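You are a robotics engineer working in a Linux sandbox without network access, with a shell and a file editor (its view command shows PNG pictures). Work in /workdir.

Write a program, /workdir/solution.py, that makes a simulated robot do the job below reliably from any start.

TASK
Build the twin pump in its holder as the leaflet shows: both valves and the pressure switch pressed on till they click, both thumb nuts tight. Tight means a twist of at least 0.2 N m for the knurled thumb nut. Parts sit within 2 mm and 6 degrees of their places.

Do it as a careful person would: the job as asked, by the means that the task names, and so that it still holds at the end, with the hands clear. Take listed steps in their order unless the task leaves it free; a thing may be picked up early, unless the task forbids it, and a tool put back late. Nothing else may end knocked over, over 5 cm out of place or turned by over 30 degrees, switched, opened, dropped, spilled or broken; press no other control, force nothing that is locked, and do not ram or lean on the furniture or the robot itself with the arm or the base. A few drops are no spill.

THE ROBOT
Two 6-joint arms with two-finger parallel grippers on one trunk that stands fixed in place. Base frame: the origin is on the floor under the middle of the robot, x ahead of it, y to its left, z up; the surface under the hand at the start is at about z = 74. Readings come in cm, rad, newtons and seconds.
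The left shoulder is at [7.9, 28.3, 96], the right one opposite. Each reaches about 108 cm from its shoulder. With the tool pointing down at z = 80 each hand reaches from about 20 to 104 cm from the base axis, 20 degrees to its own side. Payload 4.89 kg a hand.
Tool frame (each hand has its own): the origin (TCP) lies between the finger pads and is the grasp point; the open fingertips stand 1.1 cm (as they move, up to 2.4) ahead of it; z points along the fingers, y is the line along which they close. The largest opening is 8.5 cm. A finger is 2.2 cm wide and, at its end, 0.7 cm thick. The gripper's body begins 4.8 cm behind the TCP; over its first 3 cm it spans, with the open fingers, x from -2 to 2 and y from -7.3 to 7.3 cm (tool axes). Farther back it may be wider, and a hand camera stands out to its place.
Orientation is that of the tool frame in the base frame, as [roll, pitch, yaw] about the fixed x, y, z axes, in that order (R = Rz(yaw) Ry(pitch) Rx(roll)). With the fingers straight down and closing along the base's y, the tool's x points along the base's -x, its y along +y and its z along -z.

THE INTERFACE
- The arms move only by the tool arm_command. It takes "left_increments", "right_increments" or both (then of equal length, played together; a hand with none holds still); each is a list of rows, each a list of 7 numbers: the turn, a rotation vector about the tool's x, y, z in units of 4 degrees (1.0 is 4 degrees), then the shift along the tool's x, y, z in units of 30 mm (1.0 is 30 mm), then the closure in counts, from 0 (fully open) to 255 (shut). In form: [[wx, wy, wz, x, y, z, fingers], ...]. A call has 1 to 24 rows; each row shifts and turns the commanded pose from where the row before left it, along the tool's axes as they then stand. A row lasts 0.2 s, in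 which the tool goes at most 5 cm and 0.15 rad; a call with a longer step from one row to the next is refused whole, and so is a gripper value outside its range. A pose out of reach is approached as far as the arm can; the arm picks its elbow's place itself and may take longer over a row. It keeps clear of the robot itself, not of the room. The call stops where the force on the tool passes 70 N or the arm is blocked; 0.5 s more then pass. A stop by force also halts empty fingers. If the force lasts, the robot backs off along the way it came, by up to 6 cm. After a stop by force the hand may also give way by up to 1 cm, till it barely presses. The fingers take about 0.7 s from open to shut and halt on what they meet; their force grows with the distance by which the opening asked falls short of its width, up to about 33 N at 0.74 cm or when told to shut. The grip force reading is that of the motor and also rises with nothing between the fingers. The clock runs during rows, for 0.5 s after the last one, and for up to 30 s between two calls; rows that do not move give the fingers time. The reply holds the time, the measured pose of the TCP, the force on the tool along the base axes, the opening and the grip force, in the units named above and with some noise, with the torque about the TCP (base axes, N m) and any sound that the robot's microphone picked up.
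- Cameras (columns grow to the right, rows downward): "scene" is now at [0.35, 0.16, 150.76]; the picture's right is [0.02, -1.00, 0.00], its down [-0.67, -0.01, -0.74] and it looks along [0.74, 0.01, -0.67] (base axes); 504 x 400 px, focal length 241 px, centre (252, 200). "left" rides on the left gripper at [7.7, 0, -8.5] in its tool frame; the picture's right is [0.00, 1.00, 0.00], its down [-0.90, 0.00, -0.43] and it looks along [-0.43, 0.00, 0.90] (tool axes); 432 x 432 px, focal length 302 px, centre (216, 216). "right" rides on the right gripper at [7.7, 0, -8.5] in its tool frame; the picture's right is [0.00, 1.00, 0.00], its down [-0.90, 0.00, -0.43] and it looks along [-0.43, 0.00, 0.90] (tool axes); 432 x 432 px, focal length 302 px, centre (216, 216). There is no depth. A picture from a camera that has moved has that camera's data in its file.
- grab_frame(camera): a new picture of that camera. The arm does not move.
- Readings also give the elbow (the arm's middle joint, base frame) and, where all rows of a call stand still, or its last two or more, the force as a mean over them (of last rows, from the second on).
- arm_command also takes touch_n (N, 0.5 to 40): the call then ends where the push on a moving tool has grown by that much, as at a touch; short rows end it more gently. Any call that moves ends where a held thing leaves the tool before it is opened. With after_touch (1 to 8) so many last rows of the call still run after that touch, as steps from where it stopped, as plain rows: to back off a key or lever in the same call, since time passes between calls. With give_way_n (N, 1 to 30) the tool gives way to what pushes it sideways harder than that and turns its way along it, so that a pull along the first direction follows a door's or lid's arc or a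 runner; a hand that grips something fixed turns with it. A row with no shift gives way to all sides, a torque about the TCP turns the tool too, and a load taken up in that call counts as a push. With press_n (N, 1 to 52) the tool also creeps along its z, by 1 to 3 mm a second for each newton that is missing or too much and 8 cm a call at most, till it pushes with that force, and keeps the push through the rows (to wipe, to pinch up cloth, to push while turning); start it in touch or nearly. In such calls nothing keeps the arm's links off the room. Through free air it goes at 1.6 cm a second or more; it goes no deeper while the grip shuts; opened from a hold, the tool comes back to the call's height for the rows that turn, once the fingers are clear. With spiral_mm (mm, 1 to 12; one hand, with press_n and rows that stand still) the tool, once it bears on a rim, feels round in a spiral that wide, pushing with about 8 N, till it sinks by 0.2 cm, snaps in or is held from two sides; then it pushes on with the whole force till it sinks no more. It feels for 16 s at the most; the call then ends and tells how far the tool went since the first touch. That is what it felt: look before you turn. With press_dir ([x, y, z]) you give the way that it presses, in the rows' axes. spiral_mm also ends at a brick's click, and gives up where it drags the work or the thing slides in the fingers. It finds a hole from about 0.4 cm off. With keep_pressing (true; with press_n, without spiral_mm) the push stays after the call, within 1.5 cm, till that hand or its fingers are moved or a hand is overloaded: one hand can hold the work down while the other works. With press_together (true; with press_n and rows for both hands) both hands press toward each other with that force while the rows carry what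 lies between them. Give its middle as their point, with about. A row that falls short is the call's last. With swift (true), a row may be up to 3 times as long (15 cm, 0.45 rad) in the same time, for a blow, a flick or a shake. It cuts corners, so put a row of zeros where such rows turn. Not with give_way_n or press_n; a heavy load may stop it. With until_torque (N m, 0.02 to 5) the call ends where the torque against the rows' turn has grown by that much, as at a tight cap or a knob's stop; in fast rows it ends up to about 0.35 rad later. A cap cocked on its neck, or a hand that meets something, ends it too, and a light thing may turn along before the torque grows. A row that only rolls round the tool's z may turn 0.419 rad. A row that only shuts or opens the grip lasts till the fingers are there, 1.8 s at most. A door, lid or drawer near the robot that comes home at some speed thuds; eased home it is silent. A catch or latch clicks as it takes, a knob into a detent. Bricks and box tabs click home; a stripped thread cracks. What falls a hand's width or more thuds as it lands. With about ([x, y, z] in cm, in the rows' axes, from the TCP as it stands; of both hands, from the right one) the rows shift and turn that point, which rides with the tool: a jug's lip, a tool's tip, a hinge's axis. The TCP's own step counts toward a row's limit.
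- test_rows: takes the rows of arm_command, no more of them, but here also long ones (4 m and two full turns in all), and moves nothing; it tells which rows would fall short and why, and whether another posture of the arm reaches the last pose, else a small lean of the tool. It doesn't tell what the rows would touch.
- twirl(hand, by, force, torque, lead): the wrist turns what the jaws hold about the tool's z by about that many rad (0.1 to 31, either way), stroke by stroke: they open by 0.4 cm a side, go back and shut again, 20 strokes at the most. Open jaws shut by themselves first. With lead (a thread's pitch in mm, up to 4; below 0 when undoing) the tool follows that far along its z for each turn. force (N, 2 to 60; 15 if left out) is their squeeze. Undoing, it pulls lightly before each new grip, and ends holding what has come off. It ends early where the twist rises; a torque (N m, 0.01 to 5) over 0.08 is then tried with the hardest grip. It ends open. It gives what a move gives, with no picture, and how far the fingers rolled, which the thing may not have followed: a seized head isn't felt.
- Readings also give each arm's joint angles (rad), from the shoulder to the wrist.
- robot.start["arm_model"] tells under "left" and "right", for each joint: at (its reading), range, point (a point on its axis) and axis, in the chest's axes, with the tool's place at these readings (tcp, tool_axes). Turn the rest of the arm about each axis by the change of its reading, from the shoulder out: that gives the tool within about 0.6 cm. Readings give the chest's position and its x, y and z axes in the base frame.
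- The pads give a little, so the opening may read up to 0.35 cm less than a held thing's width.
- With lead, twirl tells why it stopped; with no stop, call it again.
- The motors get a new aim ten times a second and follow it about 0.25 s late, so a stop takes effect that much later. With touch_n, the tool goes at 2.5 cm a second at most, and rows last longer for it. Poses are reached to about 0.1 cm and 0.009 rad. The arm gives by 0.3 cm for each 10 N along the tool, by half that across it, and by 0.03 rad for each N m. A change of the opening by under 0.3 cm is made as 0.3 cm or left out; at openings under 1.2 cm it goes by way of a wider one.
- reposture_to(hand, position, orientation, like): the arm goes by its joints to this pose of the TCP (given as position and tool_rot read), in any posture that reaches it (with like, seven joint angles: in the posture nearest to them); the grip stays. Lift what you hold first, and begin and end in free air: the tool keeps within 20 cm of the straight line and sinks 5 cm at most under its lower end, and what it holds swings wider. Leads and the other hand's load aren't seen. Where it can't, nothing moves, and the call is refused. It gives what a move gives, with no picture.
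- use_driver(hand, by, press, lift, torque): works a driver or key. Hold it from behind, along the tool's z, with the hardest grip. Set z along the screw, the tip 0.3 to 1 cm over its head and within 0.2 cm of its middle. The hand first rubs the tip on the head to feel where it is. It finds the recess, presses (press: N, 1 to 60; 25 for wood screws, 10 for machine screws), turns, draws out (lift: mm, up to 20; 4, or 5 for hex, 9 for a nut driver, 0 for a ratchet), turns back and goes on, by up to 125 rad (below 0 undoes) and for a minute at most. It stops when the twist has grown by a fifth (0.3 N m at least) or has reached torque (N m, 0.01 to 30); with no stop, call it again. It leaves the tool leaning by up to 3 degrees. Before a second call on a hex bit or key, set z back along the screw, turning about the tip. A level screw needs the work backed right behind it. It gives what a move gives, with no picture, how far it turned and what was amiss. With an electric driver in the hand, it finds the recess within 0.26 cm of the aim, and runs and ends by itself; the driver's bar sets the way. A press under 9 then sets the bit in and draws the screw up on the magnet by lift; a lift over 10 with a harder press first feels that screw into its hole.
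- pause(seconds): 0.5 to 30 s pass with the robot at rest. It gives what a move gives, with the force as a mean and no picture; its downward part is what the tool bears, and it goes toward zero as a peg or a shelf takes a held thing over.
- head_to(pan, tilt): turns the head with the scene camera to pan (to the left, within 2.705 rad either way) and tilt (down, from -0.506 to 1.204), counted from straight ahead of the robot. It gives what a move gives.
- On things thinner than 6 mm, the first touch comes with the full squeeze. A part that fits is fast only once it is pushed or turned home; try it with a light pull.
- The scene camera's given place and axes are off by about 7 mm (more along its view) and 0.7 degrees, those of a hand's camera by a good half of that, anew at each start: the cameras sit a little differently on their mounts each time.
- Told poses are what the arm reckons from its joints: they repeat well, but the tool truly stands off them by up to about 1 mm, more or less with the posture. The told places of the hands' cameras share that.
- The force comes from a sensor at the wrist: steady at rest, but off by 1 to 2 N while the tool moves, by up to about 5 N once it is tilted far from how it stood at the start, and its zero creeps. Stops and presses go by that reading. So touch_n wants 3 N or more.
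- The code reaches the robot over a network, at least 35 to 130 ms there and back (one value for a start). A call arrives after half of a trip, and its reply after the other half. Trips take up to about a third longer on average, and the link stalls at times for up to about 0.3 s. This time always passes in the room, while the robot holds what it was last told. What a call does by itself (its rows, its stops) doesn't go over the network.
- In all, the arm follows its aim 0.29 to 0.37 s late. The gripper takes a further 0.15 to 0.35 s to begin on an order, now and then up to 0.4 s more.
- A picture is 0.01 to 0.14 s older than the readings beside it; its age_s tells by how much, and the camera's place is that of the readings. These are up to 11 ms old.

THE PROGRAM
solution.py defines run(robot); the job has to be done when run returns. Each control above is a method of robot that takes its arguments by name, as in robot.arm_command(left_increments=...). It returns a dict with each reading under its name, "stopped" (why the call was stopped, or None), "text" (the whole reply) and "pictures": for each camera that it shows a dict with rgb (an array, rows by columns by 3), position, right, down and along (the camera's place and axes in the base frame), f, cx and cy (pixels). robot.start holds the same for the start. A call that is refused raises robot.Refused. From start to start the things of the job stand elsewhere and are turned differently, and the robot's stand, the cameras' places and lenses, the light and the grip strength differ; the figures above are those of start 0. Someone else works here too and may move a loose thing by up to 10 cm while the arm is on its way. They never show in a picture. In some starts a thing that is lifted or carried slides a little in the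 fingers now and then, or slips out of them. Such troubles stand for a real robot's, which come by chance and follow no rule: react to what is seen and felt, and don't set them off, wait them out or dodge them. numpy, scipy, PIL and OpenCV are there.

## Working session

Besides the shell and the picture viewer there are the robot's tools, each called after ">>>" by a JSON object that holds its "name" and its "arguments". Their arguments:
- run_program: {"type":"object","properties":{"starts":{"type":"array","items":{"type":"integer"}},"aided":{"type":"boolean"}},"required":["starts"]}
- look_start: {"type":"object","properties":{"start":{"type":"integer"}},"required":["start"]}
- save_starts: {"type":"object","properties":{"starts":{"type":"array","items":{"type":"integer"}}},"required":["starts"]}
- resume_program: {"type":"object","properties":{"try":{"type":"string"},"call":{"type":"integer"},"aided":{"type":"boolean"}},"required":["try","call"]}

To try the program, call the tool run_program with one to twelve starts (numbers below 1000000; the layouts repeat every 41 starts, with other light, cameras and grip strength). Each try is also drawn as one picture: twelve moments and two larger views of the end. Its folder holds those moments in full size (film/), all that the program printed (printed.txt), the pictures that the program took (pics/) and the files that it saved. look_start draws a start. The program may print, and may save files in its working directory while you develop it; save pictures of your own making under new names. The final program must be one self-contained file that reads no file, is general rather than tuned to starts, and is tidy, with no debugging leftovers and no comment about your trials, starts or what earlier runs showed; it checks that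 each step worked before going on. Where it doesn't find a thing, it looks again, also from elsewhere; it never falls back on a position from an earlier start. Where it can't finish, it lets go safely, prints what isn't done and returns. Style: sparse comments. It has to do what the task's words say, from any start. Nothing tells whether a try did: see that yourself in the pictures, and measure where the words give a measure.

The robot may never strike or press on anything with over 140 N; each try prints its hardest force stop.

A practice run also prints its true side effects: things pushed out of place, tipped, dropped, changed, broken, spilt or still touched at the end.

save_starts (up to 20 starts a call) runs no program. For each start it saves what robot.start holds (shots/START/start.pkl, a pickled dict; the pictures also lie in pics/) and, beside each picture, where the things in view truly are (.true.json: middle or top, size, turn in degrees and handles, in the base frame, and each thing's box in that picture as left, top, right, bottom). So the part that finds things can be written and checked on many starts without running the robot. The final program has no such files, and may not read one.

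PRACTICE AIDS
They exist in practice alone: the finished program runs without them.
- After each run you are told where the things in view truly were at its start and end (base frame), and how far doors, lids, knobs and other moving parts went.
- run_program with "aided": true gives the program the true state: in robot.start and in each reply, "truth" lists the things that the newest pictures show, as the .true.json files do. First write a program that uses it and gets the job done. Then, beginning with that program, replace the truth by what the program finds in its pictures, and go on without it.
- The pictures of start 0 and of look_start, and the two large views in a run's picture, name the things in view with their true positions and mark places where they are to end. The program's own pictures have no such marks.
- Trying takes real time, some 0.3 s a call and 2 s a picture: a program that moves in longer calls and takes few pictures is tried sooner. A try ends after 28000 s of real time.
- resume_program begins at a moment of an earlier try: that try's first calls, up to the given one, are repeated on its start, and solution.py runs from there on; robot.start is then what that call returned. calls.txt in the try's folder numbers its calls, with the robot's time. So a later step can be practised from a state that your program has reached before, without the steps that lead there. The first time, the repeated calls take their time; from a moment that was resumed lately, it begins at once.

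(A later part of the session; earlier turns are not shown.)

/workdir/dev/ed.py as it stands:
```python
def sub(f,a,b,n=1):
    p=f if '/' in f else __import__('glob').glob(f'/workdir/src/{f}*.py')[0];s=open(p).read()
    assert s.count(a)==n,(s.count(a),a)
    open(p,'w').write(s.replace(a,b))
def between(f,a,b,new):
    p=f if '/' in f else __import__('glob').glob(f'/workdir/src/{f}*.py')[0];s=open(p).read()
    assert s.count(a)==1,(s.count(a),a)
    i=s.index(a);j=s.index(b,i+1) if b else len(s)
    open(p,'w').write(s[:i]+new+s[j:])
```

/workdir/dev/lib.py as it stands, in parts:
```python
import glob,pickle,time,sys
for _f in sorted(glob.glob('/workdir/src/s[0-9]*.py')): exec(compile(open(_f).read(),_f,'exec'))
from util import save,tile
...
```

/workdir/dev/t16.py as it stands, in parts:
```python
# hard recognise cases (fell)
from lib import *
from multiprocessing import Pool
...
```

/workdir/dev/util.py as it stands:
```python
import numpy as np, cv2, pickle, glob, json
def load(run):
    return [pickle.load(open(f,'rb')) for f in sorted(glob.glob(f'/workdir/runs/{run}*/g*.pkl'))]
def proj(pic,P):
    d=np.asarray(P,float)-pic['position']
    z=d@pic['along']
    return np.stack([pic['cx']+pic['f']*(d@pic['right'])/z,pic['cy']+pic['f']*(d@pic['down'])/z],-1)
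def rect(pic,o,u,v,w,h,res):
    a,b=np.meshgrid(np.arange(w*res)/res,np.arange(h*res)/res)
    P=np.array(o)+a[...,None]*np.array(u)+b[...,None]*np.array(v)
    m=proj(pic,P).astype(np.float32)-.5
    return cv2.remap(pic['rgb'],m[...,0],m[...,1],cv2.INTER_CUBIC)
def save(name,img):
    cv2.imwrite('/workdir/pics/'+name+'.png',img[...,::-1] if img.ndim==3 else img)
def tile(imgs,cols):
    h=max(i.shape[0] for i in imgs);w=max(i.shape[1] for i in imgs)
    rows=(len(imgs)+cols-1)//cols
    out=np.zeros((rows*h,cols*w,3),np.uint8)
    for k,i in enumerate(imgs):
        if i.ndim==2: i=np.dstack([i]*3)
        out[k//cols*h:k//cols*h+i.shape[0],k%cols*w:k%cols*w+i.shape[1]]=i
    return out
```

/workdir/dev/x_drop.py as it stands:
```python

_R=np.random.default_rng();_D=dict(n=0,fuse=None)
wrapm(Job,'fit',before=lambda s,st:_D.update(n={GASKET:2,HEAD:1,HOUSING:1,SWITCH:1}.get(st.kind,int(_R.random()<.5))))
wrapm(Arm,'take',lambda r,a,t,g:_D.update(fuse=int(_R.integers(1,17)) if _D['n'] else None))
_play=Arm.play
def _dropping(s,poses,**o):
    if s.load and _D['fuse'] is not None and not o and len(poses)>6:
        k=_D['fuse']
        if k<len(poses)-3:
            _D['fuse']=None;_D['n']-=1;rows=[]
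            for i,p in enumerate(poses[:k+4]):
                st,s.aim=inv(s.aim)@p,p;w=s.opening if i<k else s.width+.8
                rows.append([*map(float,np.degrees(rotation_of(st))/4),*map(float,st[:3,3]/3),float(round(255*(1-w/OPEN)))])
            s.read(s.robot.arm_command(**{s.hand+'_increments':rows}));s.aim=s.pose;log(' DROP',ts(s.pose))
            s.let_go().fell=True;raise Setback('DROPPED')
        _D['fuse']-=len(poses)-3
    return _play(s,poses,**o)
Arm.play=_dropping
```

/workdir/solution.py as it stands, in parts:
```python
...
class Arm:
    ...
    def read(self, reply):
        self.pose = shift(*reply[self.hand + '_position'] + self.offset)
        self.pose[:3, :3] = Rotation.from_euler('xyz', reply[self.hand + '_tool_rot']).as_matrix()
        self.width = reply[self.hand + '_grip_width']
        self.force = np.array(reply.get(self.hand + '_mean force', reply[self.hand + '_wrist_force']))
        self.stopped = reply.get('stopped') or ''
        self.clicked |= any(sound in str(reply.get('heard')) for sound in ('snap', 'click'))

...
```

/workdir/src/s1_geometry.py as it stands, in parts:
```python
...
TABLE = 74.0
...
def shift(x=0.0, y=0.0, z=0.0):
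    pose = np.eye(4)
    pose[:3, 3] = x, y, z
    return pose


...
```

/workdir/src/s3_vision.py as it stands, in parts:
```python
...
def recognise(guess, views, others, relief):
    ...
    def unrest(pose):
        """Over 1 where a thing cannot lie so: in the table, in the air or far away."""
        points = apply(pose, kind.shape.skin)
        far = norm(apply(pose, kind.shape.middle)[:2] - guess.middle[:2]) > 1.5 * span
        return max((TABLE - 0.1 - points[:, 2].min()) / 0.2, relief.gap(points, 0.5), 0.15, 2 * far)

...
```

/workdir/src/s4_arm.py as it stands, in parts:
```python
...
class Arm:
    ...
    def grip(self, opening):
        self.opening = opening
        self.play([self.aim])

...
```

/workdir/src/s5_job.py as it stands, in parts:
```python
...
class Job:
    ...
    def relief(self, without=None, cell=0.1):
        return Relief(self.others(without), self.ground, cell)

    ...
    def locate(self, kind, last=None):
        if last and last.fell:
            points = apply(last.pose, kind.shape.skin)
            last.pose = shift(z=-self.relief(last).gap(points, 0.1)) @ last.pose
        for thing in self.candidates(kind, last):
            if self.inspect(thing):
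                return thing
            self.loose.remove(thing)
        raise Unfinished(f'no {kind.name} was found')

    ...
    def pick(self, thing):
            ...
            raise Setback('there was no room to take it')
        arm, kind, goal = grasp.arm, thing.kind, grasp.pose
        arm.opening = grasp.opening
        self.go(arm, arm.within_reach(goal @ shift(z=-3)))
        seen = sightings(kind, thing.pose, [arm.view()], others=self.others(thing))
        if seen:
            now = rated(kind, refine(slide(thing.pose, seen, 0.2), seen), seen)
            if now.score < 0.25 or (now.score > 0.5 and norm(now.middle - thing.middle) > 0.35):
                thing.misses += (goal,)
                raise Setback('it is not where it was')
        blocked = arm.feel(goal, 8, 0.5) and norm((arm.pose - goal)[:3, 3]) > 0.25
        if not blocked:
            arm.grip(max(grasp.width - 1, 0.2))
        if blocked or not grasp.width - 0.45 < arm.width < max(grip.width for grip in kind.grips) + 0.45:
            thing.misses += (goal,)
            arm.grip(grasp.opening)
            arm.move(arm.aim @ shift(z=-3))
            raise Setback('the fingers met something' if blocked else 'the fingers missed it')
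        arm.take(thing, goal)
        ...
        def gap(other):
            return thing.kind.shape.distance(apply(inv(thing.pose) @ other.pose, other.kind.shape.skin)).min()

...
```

View /workdir/pics/t.png

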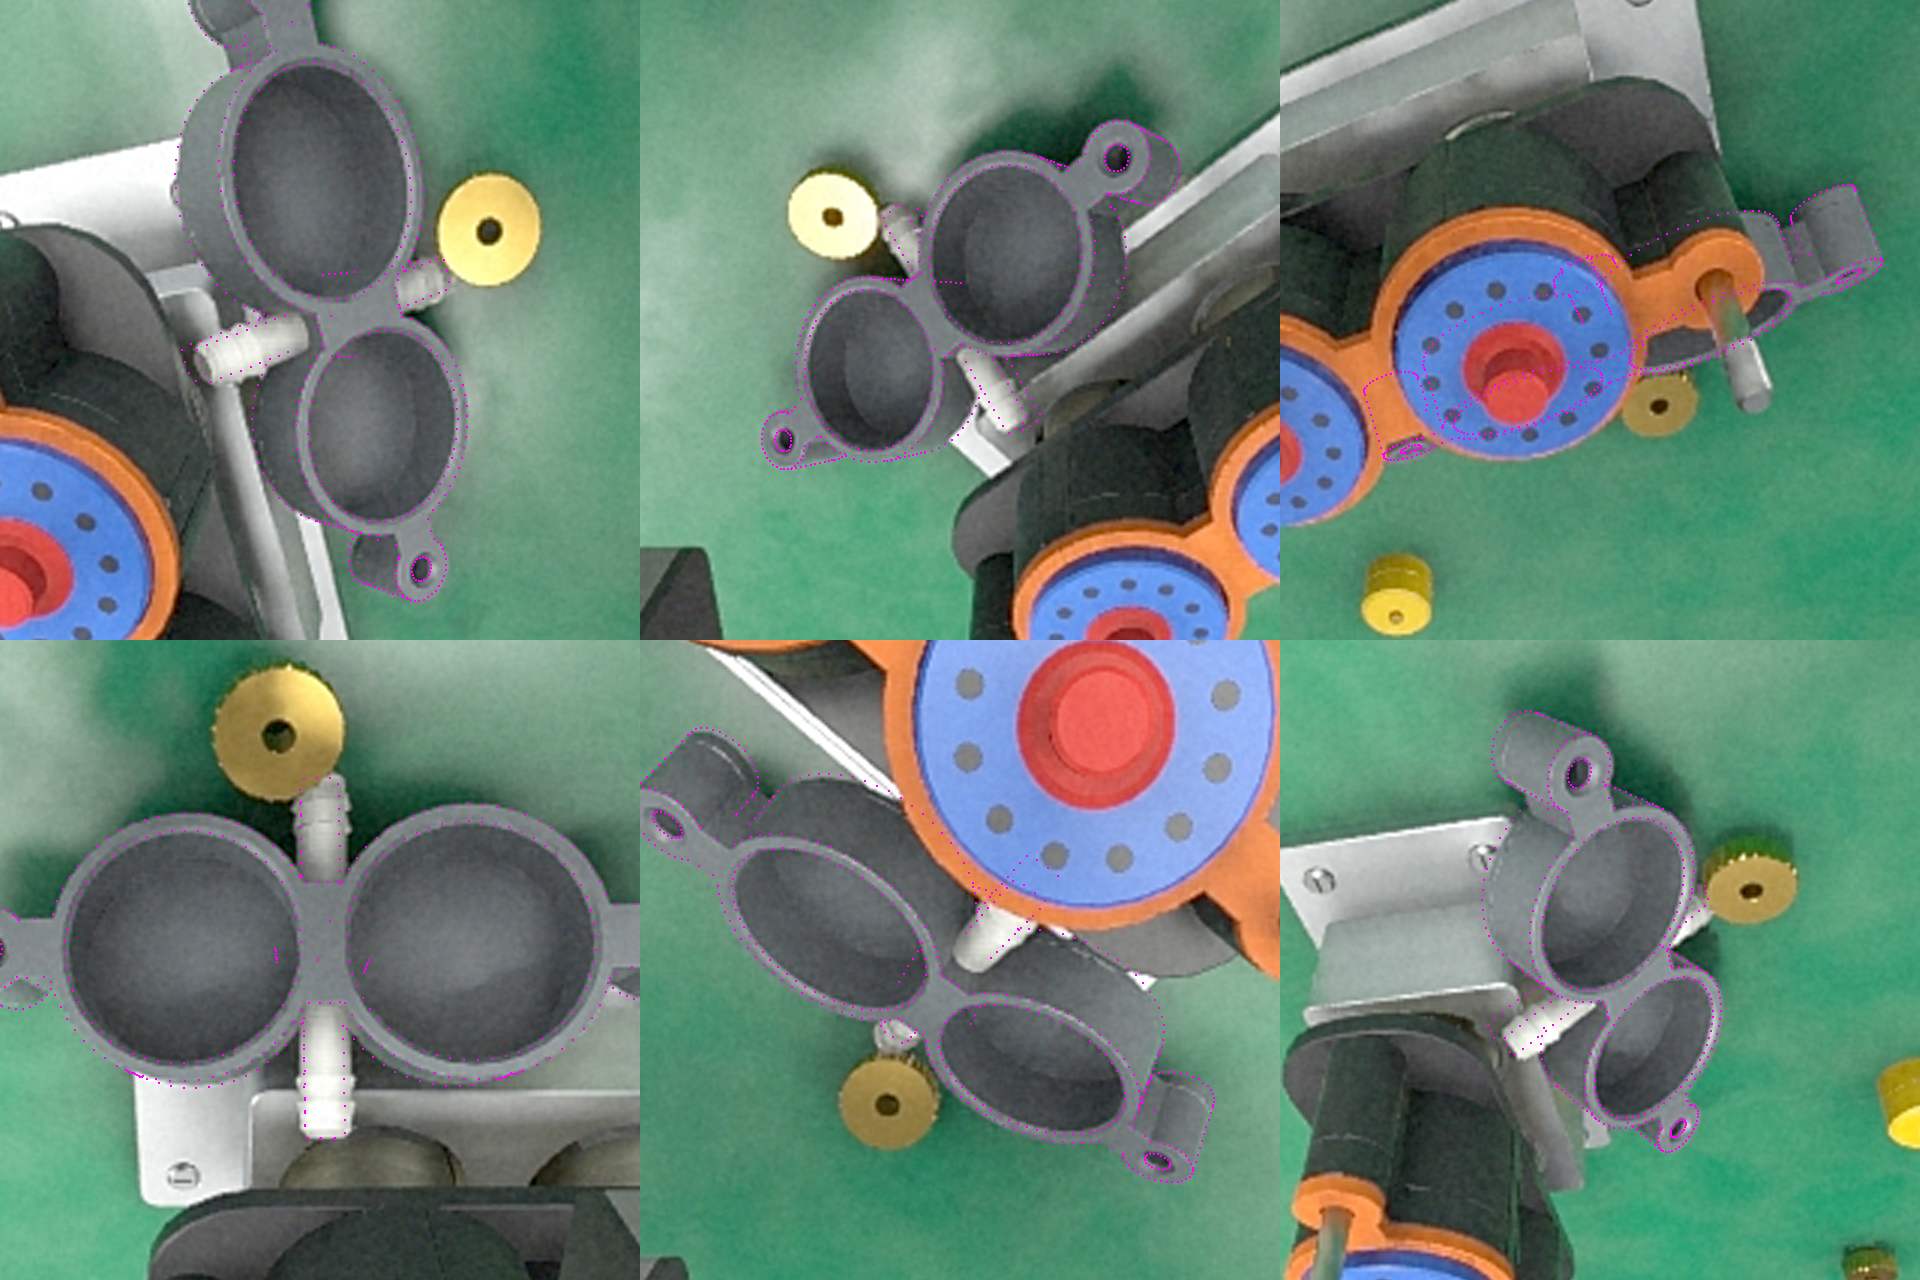

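```bash
cd /workdir/dev && python3 - <<'EOF'
from ed import *
sub('s3',"return max((TABLE - 0.1 - points[:, 2].min()) / 0.2, relief.gap(points, 0.5), 0.15, 2 * far)",
"return max((TABLE - 0.1 - np.percentile(points[:, 2], 2)) / 0.2, relief.gap(points, 0.5), 0.15, 2 * far)")
sub('s5',"last.pose = shift(z=-self.relief(last).gap(points, 0.1)) @ last.pose","last.pose = shift(z=-max(self.relief(last).gap(points, 0.1), 0)) @ last.pose")
sub('s5',"""            thing.misses += (goal,)
            arm.grip(grasp.opening)
""","""            thing.misses, thing.fell = (*thing.misses, goal), bool(thing.misses)
            arm.grip(grasp.opening)
""")
EOF
python3 t32.py q 0 1 2 3 6; python3 t16.py;  python3 t33.py 033 round hard
```

```text
0 033_start2 pump head guess [63.105 -4.949 81.609] ([64.3, -9.1, 76.4], -87.0, 140)
  => (array([64.242, -9.046, 76.255]), 140, np.float64(0.6)) 20.9
1 033_start2 pump head guess [ 64.305 -11.249  75.1  ] ([64.3, -9.1, 76.4], -87.0, 140)
  => (array([64.253, -9.078, 76.346]), 139, np.float64(0.64)) 20.0
2 033_start2 pump head guess [ 46.905 -16.349  86.5  ] ([64.3, -9.1, 76.4], -87.0, 140)
  => None 10.0
3 033_start24 gasket guess [81.66  -4.948 74.21 ] ([84.7, -9.7, 75.0], -101.0, 17)
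  => (array([84.618, -9.656, 75.043]), 18, np.float64(0.71)) 15.0
6 033_start36 bearing guess [69.557  7.743 83.353] ([67.2, 7.7, 81.5], -150.0, 0)
  => (array([67.225,  7.771, 81.576]), 0, np.float64(0.68)) 2.3
022_start7 [86, 87, 88] thumb nut (array([64.11, 14.45, 75.29]), 91, np.float64(0.48)) 1.8
022_start7 [125, 126, 127] thumb nut (array([64.13, 14.41, 75.33]), 91, np.float64(0.53)) 1.8
022_start5 [83, 84, 85] thumb nut (array([68.17, 10.74, 75.33]), 90, np.float64(0.54)) 1.6
022_start5 [169, 170] pump head (array([ 84.23, -17.09,  75.46]), 179, np.float64(0.67)) 11.6
022_start5 [165, 166, 167] pump head (array([ 84.07, -16.99,  75.53]), 179, np.float64(0.61)) 16.0
022_start7 [213, 214] pump head (array([ 82.71, -12.74,  75.48]), 179, np.float64(0.62)) 9.7
022_start7 [209, 210, 211] pump head (array([ 82.73, -12.74,  75.45]), 179, np.float64(0.63)) 14.7
022_start5 [108, 109, 110] drive housing (array([ 59.36, -32.64,  75.8 ]), 0, np.float64(0.75)) 16.6
022_start7 [74, 75, 76] umbrella valve (array([65.5 , -2.27, 74.93]), 111, np.float64(0.54)) 1.5
022_start5 [45, 46, 47] drive hub (array([63.11,  7.83, 74.91]), 121, np.float64(0.61)) 1.6
022_start7 [152, 153, 154] drive housing (array([ 53.2 , -13.88,  75.8 ]), 0, np.float64(0.77)) 18.3
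023_start23 [210, 211, 212] thumb nut (array([67.23,  7.39, 74.73]), 179, np.float64(0.76)) 1.9
026_start5 [100, 101, 102] motor unit (array([77.12, 41.21, 76.74]), 83, np.float64(0.57)) 11.6
026_start21 [137, 138, 139] motor unit (array([60.53, 26.97, 76.61]), 83, np.float64(0.47)) 10.7
026_start10 [57, 58] motor unit (array([82.54, 29.28, 76.73]), 82, np.float64(0.58)) 7.1
026_start21 [81, 82] wobble plate (array([70.11, 19.93, 74.89]), 179, np.float64(0.72)) 1.1
026_start21 [85, 86] wobble plate (array([70.05, 19.9 , 74.86]), 179, np.float64(0.75)) 1.1
026_start21 [76, 77, 78] wobble plate (array([69.57, 19.63, 75.88]), 89, np.float64(0.56)) 1.6
025_start4 [97, 98, 99] motor unit (array([50.71, 52.01, 76.66]), 83, np.float64(0.56)) 11.8
025_start21 [113, 114, 115] pressure switch (array([77.09, 13.02, 75.56]), 92, np.float64(0.54)) 1.7
67
WRONG 033_start16 [40, 41, 42] pressure switch (array([78. , 24. , 75.3]), 0, np.float64(0.88)) None guess [78.  24.  75.3]
WRONG 033_start16 [319, 320, 321] thumb nut (array([83.2, -0.5, 74.8]), 180, np.float64(0.72)) None guess [83.2 -0.6 74.7]
WRONG 033_start8 [149, 150, 151] diaphragm (array([69.7, -2.8, 85. ]), 0, np.float64(0.45)) ([63.3, -2.7, 74.6], 0) guess [69.6 -2.8 85.4]
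Counter({'none': 39, 'ok': 25, 'WRONG': 3}) 1.1611892500920082
```

View /workdir/pics/t.png

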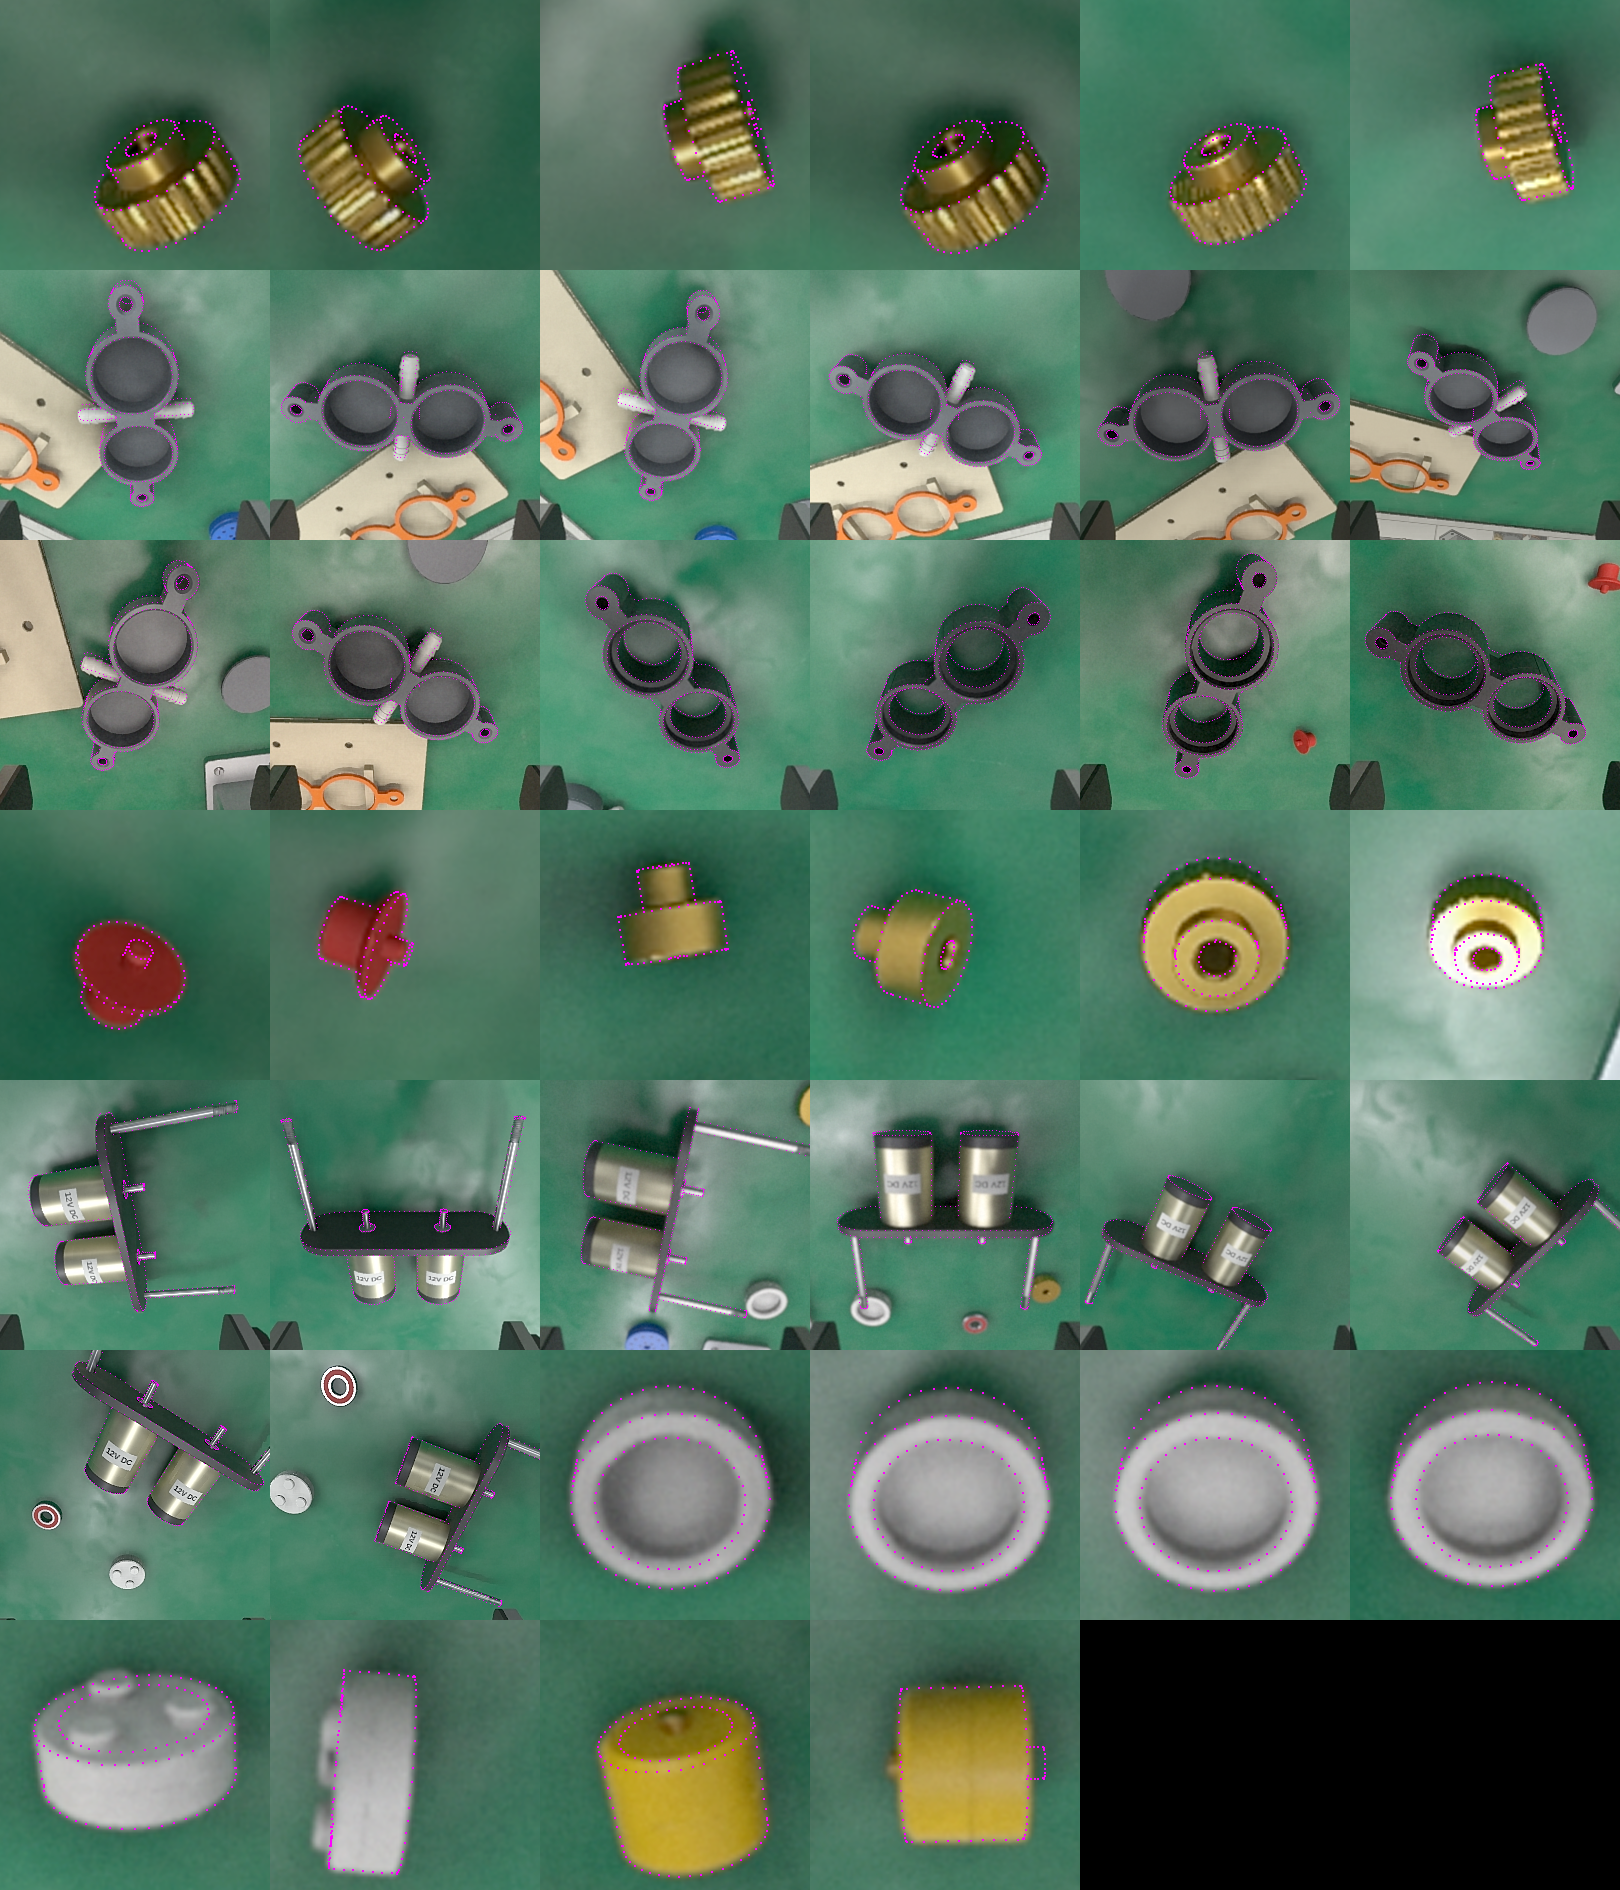

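```bash
cd /workdir/dev && sed 's#/workdir/src/#/workdir/bak/src033/#' lib.py > libold.py && sed 's/from lib import/from libold import/' t16.py > t16o.py && python3 t16o.py 18 19; python3 t8.py 028_start1 | tail -12; cd ..; cp -r src bak/src034; sed -i 's/{GASKET:2,HEAD:1,HOUSING:1,SWITCH:1}/{GASKET:1,HEAD:2,HOUSING:2,SWITCH:1}/' dev/x_drop.py; dev/mk dev/x_drop.py; python3 -c "import ast;ast.parse(open('solution.py').read())"
```

```text
026_start21 [76, 77, 78] wobble plate (array([69.57, 19.63, 75.88]), 89, np.float64(0.56)) 1.6
025_start21 [113, 114, 115] pressure switch (array([77.09, 13.02, 75.56]), 92, np.float64(0.54)) 1.7
267
```

>>> {"name": "run_program", "arguments": {"starts": [33,39,9,2,24,36,1,13,22,27], "aided": true}}

```text
start 33: the program ran to its end; ended at 2355 s after 934 calls; force stops 0; side effects: none; picture: runs/034_start33/film.png
truly, at the start (base frame, cm): twin motor unit middle [90.8, 31.3, 80.9], turned -160.0 degrees; brass drive hub middle [49.1, -4.6, 74.8], turned -1.0 degrees; hub bearing middle [78.3, 19.2, 74.4], turned -129.0 degrees; wobble plate middle [64.2, -17.2, 74.8], turned 10.0 degrees; twin pump diaphragm middle [67.0, 8.9, 74.6], turned 149.0 degrees; valve plate middle [87.6, 20.1, 74.7], turned -168.0 degrees; brass drive hub middle [58.2, 4.2, 74.8], turned 145.0 degrees; hub bearing middle [82.9, 8.7, 74.4], turned 78.0 degrees; wobble plate middle [62.7, 23.1, 74.8], turned 24.0 degrees; twin pump diaphragm middle [61.2, 32.7, 74.6], turned 79.0 degrees; valve plate middle [61.3, -6.4, 74.7], turned 80.0 degrees; drive housing middle [51.7, -16.2, 75.8], turned 173.0 degrees; head gasket middle [90.3, -26.4, 75.9], turned -90.0 degrees; twin pump head middle [68.2, -29.2, 75.6], turned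 -91.0 degrees; umbrella valve middle [77.7, 0.5, 74.8], turned 87.0 degrees; knurled thumb nut middle [87.3, -12.0, 74.7], turned 148.0 degrees
truly, at the end (base frame, cm): twin motor unit middle [69.5, -5.0, 81.7], turned 89.0 degrees; drive housing middle [69.5, -5.0, 82.9], turned -91.0 degrees; head gasket middle [69.5, -5.0, 84.9], turned -91.0 degrees; twin pump head middle [69.5, -5.0, 86.6], turned -91.0 degrees; knurled thumb nut middle [69.6, 1.8, 88.0], turned -102.0 degrees; knurled thumb nut middle [69.4, -11.8, 88.0], turned 80.0 degrees; pressure switch middle [69.5, -5.0, 88.6], turned 76.0 degrees
The pump is built.

start 39: the program ran to its end; ended at 3254 s after 1284 calls; force stops 0; side effects: none; picture: runs/034_start39/film.png
truly, at the start (base frame, cm): twin motor unit middle [89.8, 15.4, 80.9], turned -89.0 degrees; brass drive hub middle [78.1, 1.8, 74.8], turned -70.0 degrees; hub bearing middle [93.0, -4.7, 74.4], turned -52.0 degrees; wobble plate middle [75.8, 26.9, 74.8], turned -98.0 degrees; twin pump diaphragm middle [70.8, 18.3, 74.6], turned 132.0 degrees; valve plate middle [54.0, -5.0, 74.7], turned -108.0 degrees; brass drive hub middle [85.0, 3.2, 74.8], turned -105.0 degrees; hub bearing middle [69.5, 28.0, 74.4], turned 24.0 degrees; wobble plate middle [102.4, 17.1, 74.8], turned 54.0 degrees; twin pump diaphragm middle [62.8, -4.6, 74.6], turned -13.0 degrees; valve plate middle [58.7, -18.1, 74.7], turned 126.0 degrees; drive housing middle [84.9, -16.5, 75.8], turned -62.0 degrees; head gasket middle [95.8, -39.3, 75.9], turned -91.0 degrees; twin pump head middle [71.5, -39.3, 75.6], turned 106.0 degrees; umbrella valve middle [71.1, -26.9, 74.8], turned 104.0 degrees; knurled thumb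 nut middle [97.5, -10.0, 74.7], turned 68.0 degrees
truly, at the end (base frame, cm): twin motor unit middle [74.5, -15.0, 81.7], turned -91.0 degrees; drive housing middle [74.5, -15.0, 82.9], turned -90.0 degrees; twin pump head middle [74.5, -15.0, 86.6], turned -91.0 degrees; pressure switch middle [74.5, -15.0, 88.6], turned -58.0 degrees
The pump is built.

start 9: the program ran to its end; ended at 2513 s after 979 calls; force stops 0; side effects: none; picture: runs/034_start9/film.png
truly, at the start (base frame, cm): twin motor unit middle [76.6, 7.8, 80.9], turned -65.0 degrees; brass drive hub middle [67.1, 15.0, 74.8], turned 70.0 degrees; hub bearing middle [80.2, 22.7, 74.4], turned -33.0 degrees; wobble plate middle [53.3, 14.1, 74.8], turned 158.0 degrees; twin pump diaphragm middle [81.6, -7.1, 74.6], turned 8.0 degrees; valve plate middle [63.2, -19.2, 74.7], turned 97.0 degrees; brass drive hub middle [75.2, -11.0, 74.8], turned 173.0 degrees; hub bearing middle [61.7, 0.6, 74.4], turned 125.0 degrees; wobble plate middle [60.7, 26.1, 74.8], turned -142.0 degrees; twin pump diaphragm middle [93.5, -8.4, 74.6], turned -150.0 degrees; valve plate middle [80.5, -20.5, 74.7], turned 133.0 degrees; drive housing middle [66.5, -40.3, 75.8], turned -84.0 degrees; head gasket middle [90.0, -36.8, 75.9], turned -97.0 degrees; twin pump head middle [75.9, -34.9, 75.6], turned -88.0 degrees; umbrella valve middle [80.3, -50.8, 74.8], turned 168.0 degrees; knurled thumb nut middle [90.8, -21.3, 74.7], turned 106.0 degrees
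truly, at the end (base frame, cm): twin motor unit middle [69.5, -15.0, 81.7], turned -91.0 degrees; twin pump diaphragm middle [69.5, -12.2, 84.4], turned 41.0 degrees; valve plate middle [69.6, -12.2, 84.9], turned 158.0 degrees; twin pump diaphragm middle [69.5, -17.8, 84.4], turned -107.0 degrees; valve plate middle [69.5, -17.9, 84.9], turned 121.0 degrees; drive housing middle [69.5, -15.0, 82.9], turned 89.0 degrees; twin pump head middle [69.5, -15.0, 86.6], turned -91.0 degrees; umbrella valve middle [69.5, -17.9, 86.0], turned -121.0 degrees; umbrella valve middle [69.6, -12.2, 86.0], turned 126.0 degrees; knurled thumb nut middle [69.6, -8.2, 88.0], turned -84.0 degrees; pressure switch middle [69.5, -15.0, 88.6], turned 63.0 degrees
The pump is built.

start 2: the program ran to its end; ended at 2905 s after 1186 calls; force stops 0; side effects: none; picture: runs/034_start2/film.png
truly, at the start (base frame, cm): twin motor unit middle [88.3, 31.6, 80.9], turned 89.0 degrees; brass drive hub middle [75.5, -4.3, 74.8], turned -121.0 degrees; hub bearing middle [61.0, 22.0, 74.4], turned -164.0 degrees; wobble plate middle [82.5, -0.2, 74.8], turned -12.0 degrees; twin pump diaphragm middle [74.4, 15.6, 74.6], turned 85.0 degrees; valve plate middle [80.1, 25.8, 74.7], turned -28.0 degrees; brass drive hub middle [58.8, 6.6, 74.8], turned -95.0 degrees; hub bearing middle [63.6, 27.2, 74.4], turned -33.0 degrees; wobble plate middle [72.8, 36.3, 74.8], turned 119.0 degrees; twin pump diaphragm middle [82.0, -16.6, 74.6], turned -22.0 degrees; valve plate middle [80.9, 6.6, 74.7], turned 17.0 degrees; drive housing middle [70.7, -25.2, 75.8], turned -70.0 degrees; head gasket middle [87.6, -31.8, 75.9], turned -83.0 degrees; twin pump head middle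 [54.6, -29.2, 75.6], turned -61.0 degrees; umbrella valve middle [56.9, -3.8, 74.8], turned -40.0 degrees; knurled thumb nut middle [55.2, 16.9, 74.7], turned -155.0 degrees
truly, at the end (base frame, cm): twin motor unit middle [69.5, -5.0, 81.7], turned 90.0 degrees; drive housing middle [69.5, -5.0, 82.9], turned 90.0 degrees; head gasket middle [69.5, -5.0, 84.9], turned 90.0 degrees; twin pump head middle [69.5, -4.9, 86.6], turned -90.0 degrees; knurled thumb nut middle [69.5, -11.8, 88.0], turned 147.0 degrees; knurled thumb nut middle [69.4, 1.8, 88.0], turned 119.0 degrees; pressure switch middle [69.5, -4.9, 88.6], turned 122.0 degrees
The pump is built.

start 24: the program ran to its end; ended at 1645 s after 704 calls; force stops 1, the hardest at 70 N; side effects: tp housing on the floor; picture: runs/034_start24/film.png
truly, at the start (base frame, cm): twin motor unit middle [94.0, 20.7, 80.9], turned -90.0 degrees; brass drive hub middle [77.4, 37.8, 74.8], turned -109.0 degrees; hub bearing middle [54.9, 18.5, 74.4], turned 65.0 degrees; wobble plate middle [89.9, -3.4, 74.8], turned -90.0 degrees; twin pump diaphragm middle [61.9, 6.9, 74.6], turned 99.0 degrees; valve plate middle [77.4, -16.0, 74.7], turned -26.0 degrees; brass drive hub middle [88.2, 15.4, 74.8], turned -8.0 degrees; hub bearing middle [64.2, 21.1, 74.4], turned 94.0 degrees; wobble plate middle [79.6, 6.6, 74.8], turned 173.0 degrees; twin pump diaphragm middle [70.0, 27.8, 74.6], turned -27.0 degrees; valve plate middle [75.2, 14.3, 74.7], turned -53.0 degrees; drive housing middle [68.1, -33.5, 75.8], turned 116.0 degrees; head gasket middle [94.5, -33.2, 75.9], turned -93.0 degrees; twin pump head middle [80.4, -29.0, 75.6], turned -93.0 degrees; umbrella valve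 middle [64.7, -10.5, 74.8], turned 178.0 degrees; knurled thumb nut middle [86.8, -12.5, 74.7], turned 175.0 degrees
truly, at the end (base frame, cm): twin motor unit middle [74.5, -5.0, 81.7], turned -90.0 degrees; wobble plate middle [74.6, -7.8, 83.0], turned -62.0 degrees; twin pump diaphragm middle [61.9, 6.9, 74.6], turned 99.0 degrees; valve plate middle [74.0, -19.9, 74.7], turned -34.0 degrees; wobble plate middle [74.5, -2.3, 83.0], turned 102.0 degrees; twin pump diaphragm middle [70.0, 27.8, 74.6], turned -27.0 degrees; valve plate middle [75.2, 14.3, 74.7], turned -53.0 degrees; drive housing middle [24.2, -34.1, 1.8], turned 34.0 degrees; head gasket middle [94.5, -33.2, 75.9], turned -93.0 degrees; twin pump head middle [80.4, -29.0, 75.6], turned -93.0 degrees
Stopped: no drive housing was found. Not done: drive housing, diaphragm, diaphragm, valve

start 36: the program ran to its end; ended at 2420 s after 983 calls; force stops 0; side effects: none; picture: runs/034_start36/film.png
truly, at the start (base frame, cm): twin motor unit middle [89.2, 26.9, 80.9], turned -92.0 degrees; brass drive hub middle [74.8, 29.2, 74.8], turned 84.0 degrees; hub bearing middle [64.9, 14.3, 74.4], turned -102.0 degrees; wobble plate middle [73.8, 40.0, 74.8], turned 14.0 degrees; twin pump diaphragm middle [43.6, 22.2, 74.6], turned 176.0 degrees; valve plate middle [87.5, 12.2, 74.7], turned 7.0 degrees; brass drive hub middle [77.6, 34.4, 74.8], turned 121.0 degrees; hub bearing middle [80.5, 43.3, 74.4], turned -35.0 degrees; wobble plate middle [66.5, 24.9, 74.8], turned 127.0 degrees; twin pump diaphragm middle [59.2, -2.9, 74.6], turned 138.0 degrees; valve plate middle [76.9, 2.5, 74.7], turned -154.0 degrees; drive housing middle [56.6, -13.9, 75.8], turned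 -160.0 degrees; head gasket middle [90.5, -18.5, 75.9], turned -90.0 degrees; twin pump head middle [68.3, -31.8, 75.6], turned -176.0 degrees; umbrella valve middle [67.8, -7.7, 74.8], turned 99.0 degrees; knurled thumb nut middle [75.6, 13.8, 74.7], turned 87.0 degrees
truly, at the end (base frame, cm): twin motor unit middle [69.5, 5.0, 81.7], turned -90.0 degrees; drive housing middle [69.5, 5.0, 82.9], turned 90.0 degrees; head gasket middle [69.5, 5.0, 84.9], turned -90.0 degrees; twin pump head middle [69.5, 5.0, 86.6], turned -90.0 degrees; knurled thumb nut middle [69.5, 11.8, 88.0], turned -144.0 degrees; knurled thumb nut middle [69.5, -1.8, 88.0], turned 173.0 degrees; pressure switch middle [69.5, 5.0, 88.6], turned 116.0 degrees
The pump is built.

start 1: the program ran to its end; ended at 3329 s after 1315 calls; force stops 0; side effects: none; picture: runs/034_start1/film.png
truly, at the start (base frame, cm): twin motor unit middle [84.1, 28.1, 80.9], turned 72.0 degrees; brass drive hub middle [92.7, -0.7, 74.8], turned -153.0 degrees; hub bearing middle [50.3, 15.8, 74.4], turned 27.0 degrees; wobble plate middle [82.5, 12.7, 74.8], turned 167.0 degrees; twin pump diaphragm middle [67.9, 31.1, 74.6], turned -92.0 degrees; valve plate middle [68.8, 18.5, 74.7], turned 61.0 degrees; brass drive hub middle [71.5, -19.4, 74.8], turned -68.0 degrees; hub bearing middle [61.7, 31.0, 74.4], turned -170.0 degrees; wobble plate middle [94.8, 11.8, 74.8], turned -15.0 degrees; twin pump diaphragm middle [55.6, 3.3, 74.6], turned -81.0 degrees; valve plate middle [61.1, 12.3, 74.7], turned -122.0 degrees; drive housing middle [60.4, -30.4, 75.8], turned 23.0 degrees; head gasket middle [91.9, -31.6, 75.9], turned -88.0 degrees; twin pump head middle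 [75.9, -30.1, 75.6], turned -93.0 degrees; knurled thumb nut middle [58.3, -13.3, 74.7], turned -3.0 degrees; umbrella valve middle [90.1, -10.3, 74.8], turned 124.0 degrees
truly, at the end (base frame, cm): twin motor unit middle [69.5, -5.1, 81.7], turned 89.0 degrees; drive housing middle [69.5, -5.0, 82.9], turned 89.0 degrees; head gasket middle [69.5, -5.0, 84.9], turned -91.0 degrees; twin pump head middle [69.5, -5.0, 86.6], turned -91.0 degrees; knurled thumb nut middle [69.4, -11.9, 88.0], turned 0.0 degrees; knurled thumb nut middle [69.6, 1.7, 88.0], turned -138.0 degrees; pressure switch middle [69.5, -5.0, 88.6], turned -70.0 degrees
The pump is built.

start 13: the program ran to its end; ended at 2765 s after 1046 calls; force stops 1, the hardest at 70 N; side effects: none; picture: runs/034_start13/film.png
truly, at the start (base frame, cm): twin motor unit middle [97.9, 27.5, 80.9], turned -175.0 degrees; hub bearing middle [87.5, 1.2, 74.4], turned -143.0 degrees; wobble plate middle [79.5, 16.5, 74.8], turned -81.0 degrees; twin pump diaphragm middle [75.9, -4.0, 74.6], turned -95.0 degrees; valve plate middle [56.9, -6.0, 74.7], turned 78.0 degrees; brass drive hub middle [64.6, -17.9, 74.8], turned -139.0 degrees; hub bearing middle [65.1, 35.1, 74.4], turned 161.0 degrees; wobble plate middle [86.6, 16.5, 74.8], turned 137.0 degrees; twin pump diaphragm middle [63.0, 28.3, 74.6], turned -150.0 degrees; valve plate middle [57.8, 4.4, 74.7], turned -169.0 degrees; drive housing middle [52.5, -21.9, 75.8], turned 158.0 degrees; head gasket middle [89.4, -31.0, 75.9], turned -90.0 degrees; twin pump head middle [64.0, -39.3, 75.6], turned 106.0 degrees; umbrella valve middle [76.2, -15.4, 74.8], turned 58.0 degrees; knurled thumb nut middle [71.3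, 17.6, 74.7], turned -144.0 degrees; umbrella valve middle [89.3, -18.2, 74.8], turned 7.0 degrees
truly, at the end (base frame, cm): twin motor unit middle [69.5, -5.0, 81.7], turned 90.0 degrees; drive housing middle [69.5, -5.0, 82.9], turned -90.0 degrees; head gasket middle [69.5, -5.0, 84.9], turned 90.0 degrees; twin pump head middle [69.5, -4.9, 86.6], turned 90.0 degrees; knurled thumb nut middle [69.5, -11.8, 88.0], turned 150.0 degrees; knurled thumb nut middle [69.5, 1.8, 88.0], turned -126.0 degrees; pressure switch middle [69.5, -4.9, 88.6], turned -167.0 degrees
The pump is built.

start 22: the program ran to its end; ended at 2820 s after 1245 calls; force stops 0; side effects: none; picture: runs/034_start22/film.png
truly, at the start (base frame, cm): twin motor unit middle [91.4, 20.3, 80.9], turned -103.0 degrees; brass drive hub middle [59.9, -5.3, 74.8], turned 78.0 degrees; hub bearing middle [56.0, 4.9, 74.4], turned 23.0 degrees; wobble plate middle [64.9, 14.1, 74.8], turned -7.0 degrees; twin pump diaphragm middle [66.5, 23.1, 74.6], turned 5.0 degrees; valve plate middle [87.3, 0.0, 74.7], turned -113.0 degrees; brass drive hub middle [81.8, 37.0, 74.8], turned -13.0 degrees; hub bearing middle [75.3, 35.5, 74.4], turned -71.0 degrees; wobble plate middle [51.7, 23.6, 74.8], turned 117.0 degrees; twin pump diaphragm middle [77.5, 13.6, 74.6], turned 128.0 degrees; valve plate middle [61.8, -19.8, 74.7], turned -40.0 degrees; drive housing middle [46.0, -20.1, 75.8], turned -106.0 degrees; head gasket middle [90.3, -34.2, 75.9], turned -87.0 degrees; twin pump head middle [71.1, -38.0, 75.6], turned 4.0 degrees; umbrella valve middle [80.5, -7.0, 74.8], turned 167.0 degrees; knurled thumb nut middle [74.1, -17.6, 74.7], turned -80.0 degrees
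truly, at the end (base frame, cm): twin motor unit middle [69.5, -5.0, 81.7], turned -90.0 degrees; wobble plate middle [69.5, -2.1, 83.0], turned -41.0 degrees; twin pump diaphragm middle [66.5, 23.1, 74.6], turned 5.0 degrees; valve plate middle [87.3, 0.0, 74.7], turned -113.0 degrees; wobble plate middle [69.4, -7.8, 83.0], turned 85.0 degrees; twin pump diaphragm middle [77.5, 13.6, 74.6], turned 128.0 degrees; valve plate middle [61.8, -19.8, 74.7], turned -40.0 degrees; drive housing middle [69.5, -4.9, 82.9], turned -90.0 degrees; head gasket middle [90.3, -34.2, 75.9], turned -87.0 degrees; twin pump head middle [71.1, -38.0, 75.6], turned 4.0 degrees; knurled thumb nut middle [74.1, -17.6, 74.7], turned -80.0 degrees; pressure switch middle [85.4, -20.4, 75.3], turned 132.0 degrees
Stopped: the drive housing would not go home. Not done: drive housing, diaphragm, diaphrag

start 27: the program ran to its end; ended at 3335 s after 1342 calls; force stops 0; side effects: none; picture: runs/034_start27/film.png
truly, at the start (base frame, cm): twin motor unit middle [93.1, 18.1, 80.9], turned 77.0 degrees; brass drive hub middle [65.4, 4.7, 74.8], turned -117.0 degrees; hub bearing middle [80.1, 3.0, 74.4], turned 62.0 degrees; wobble plate middle [68.0, -6.6, 74.8], turned 103.0 degrees; twin pump diaphragm middle [103.0, 21.2, 74.6], turned -2.0 degrees; valve plate middle [85.5, -6.5, 74.7], turned -5.0 degrees; brass drive hub middle [85.7, 9.0, 74.8], turned -103.0 degrees; hub bearing middle [76.4, 16.4, 74.4], turned -130.0 degrees; wobble plate middle [62.5, 19.4, 74.8], turned 159.0 degrees; twin pump diaphragm middle [85.9, -17.1, 74.6], turned 15.0 degrees; valve plate middle [81.4, -28.1, 74.7], turned -82.0 degrees; drive housing middle [66.8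, -38.7, 75.8], turned -85.0 degrees; head gasket middle [97.7, -34.0, 75.9], turned -100.0 degrees; twin pump head middle [79.5, -47.3, 75.6], turned -100.0 degrees; umbrella valve middle [74.7, -19.2, 74.8], turned 158.0 degrees; knurled thumb nut middle [63.9, -15.5, 74.7], turned 48.0 degrees
truly, at the end (base frame, cm): twin motor unit middle [74.5, -10.0, 81.7], turned 89.0 degrees; drive housing middle [74.5, -10.0, 82.9], turned -91.0 degrees; twin pump head middle [74.5, -10.0, 86.6], turned -91.0 degrees; pressure switch middle [74.5, -10.0, 88.6], turned 56.0 degrees
The pump is built.
```

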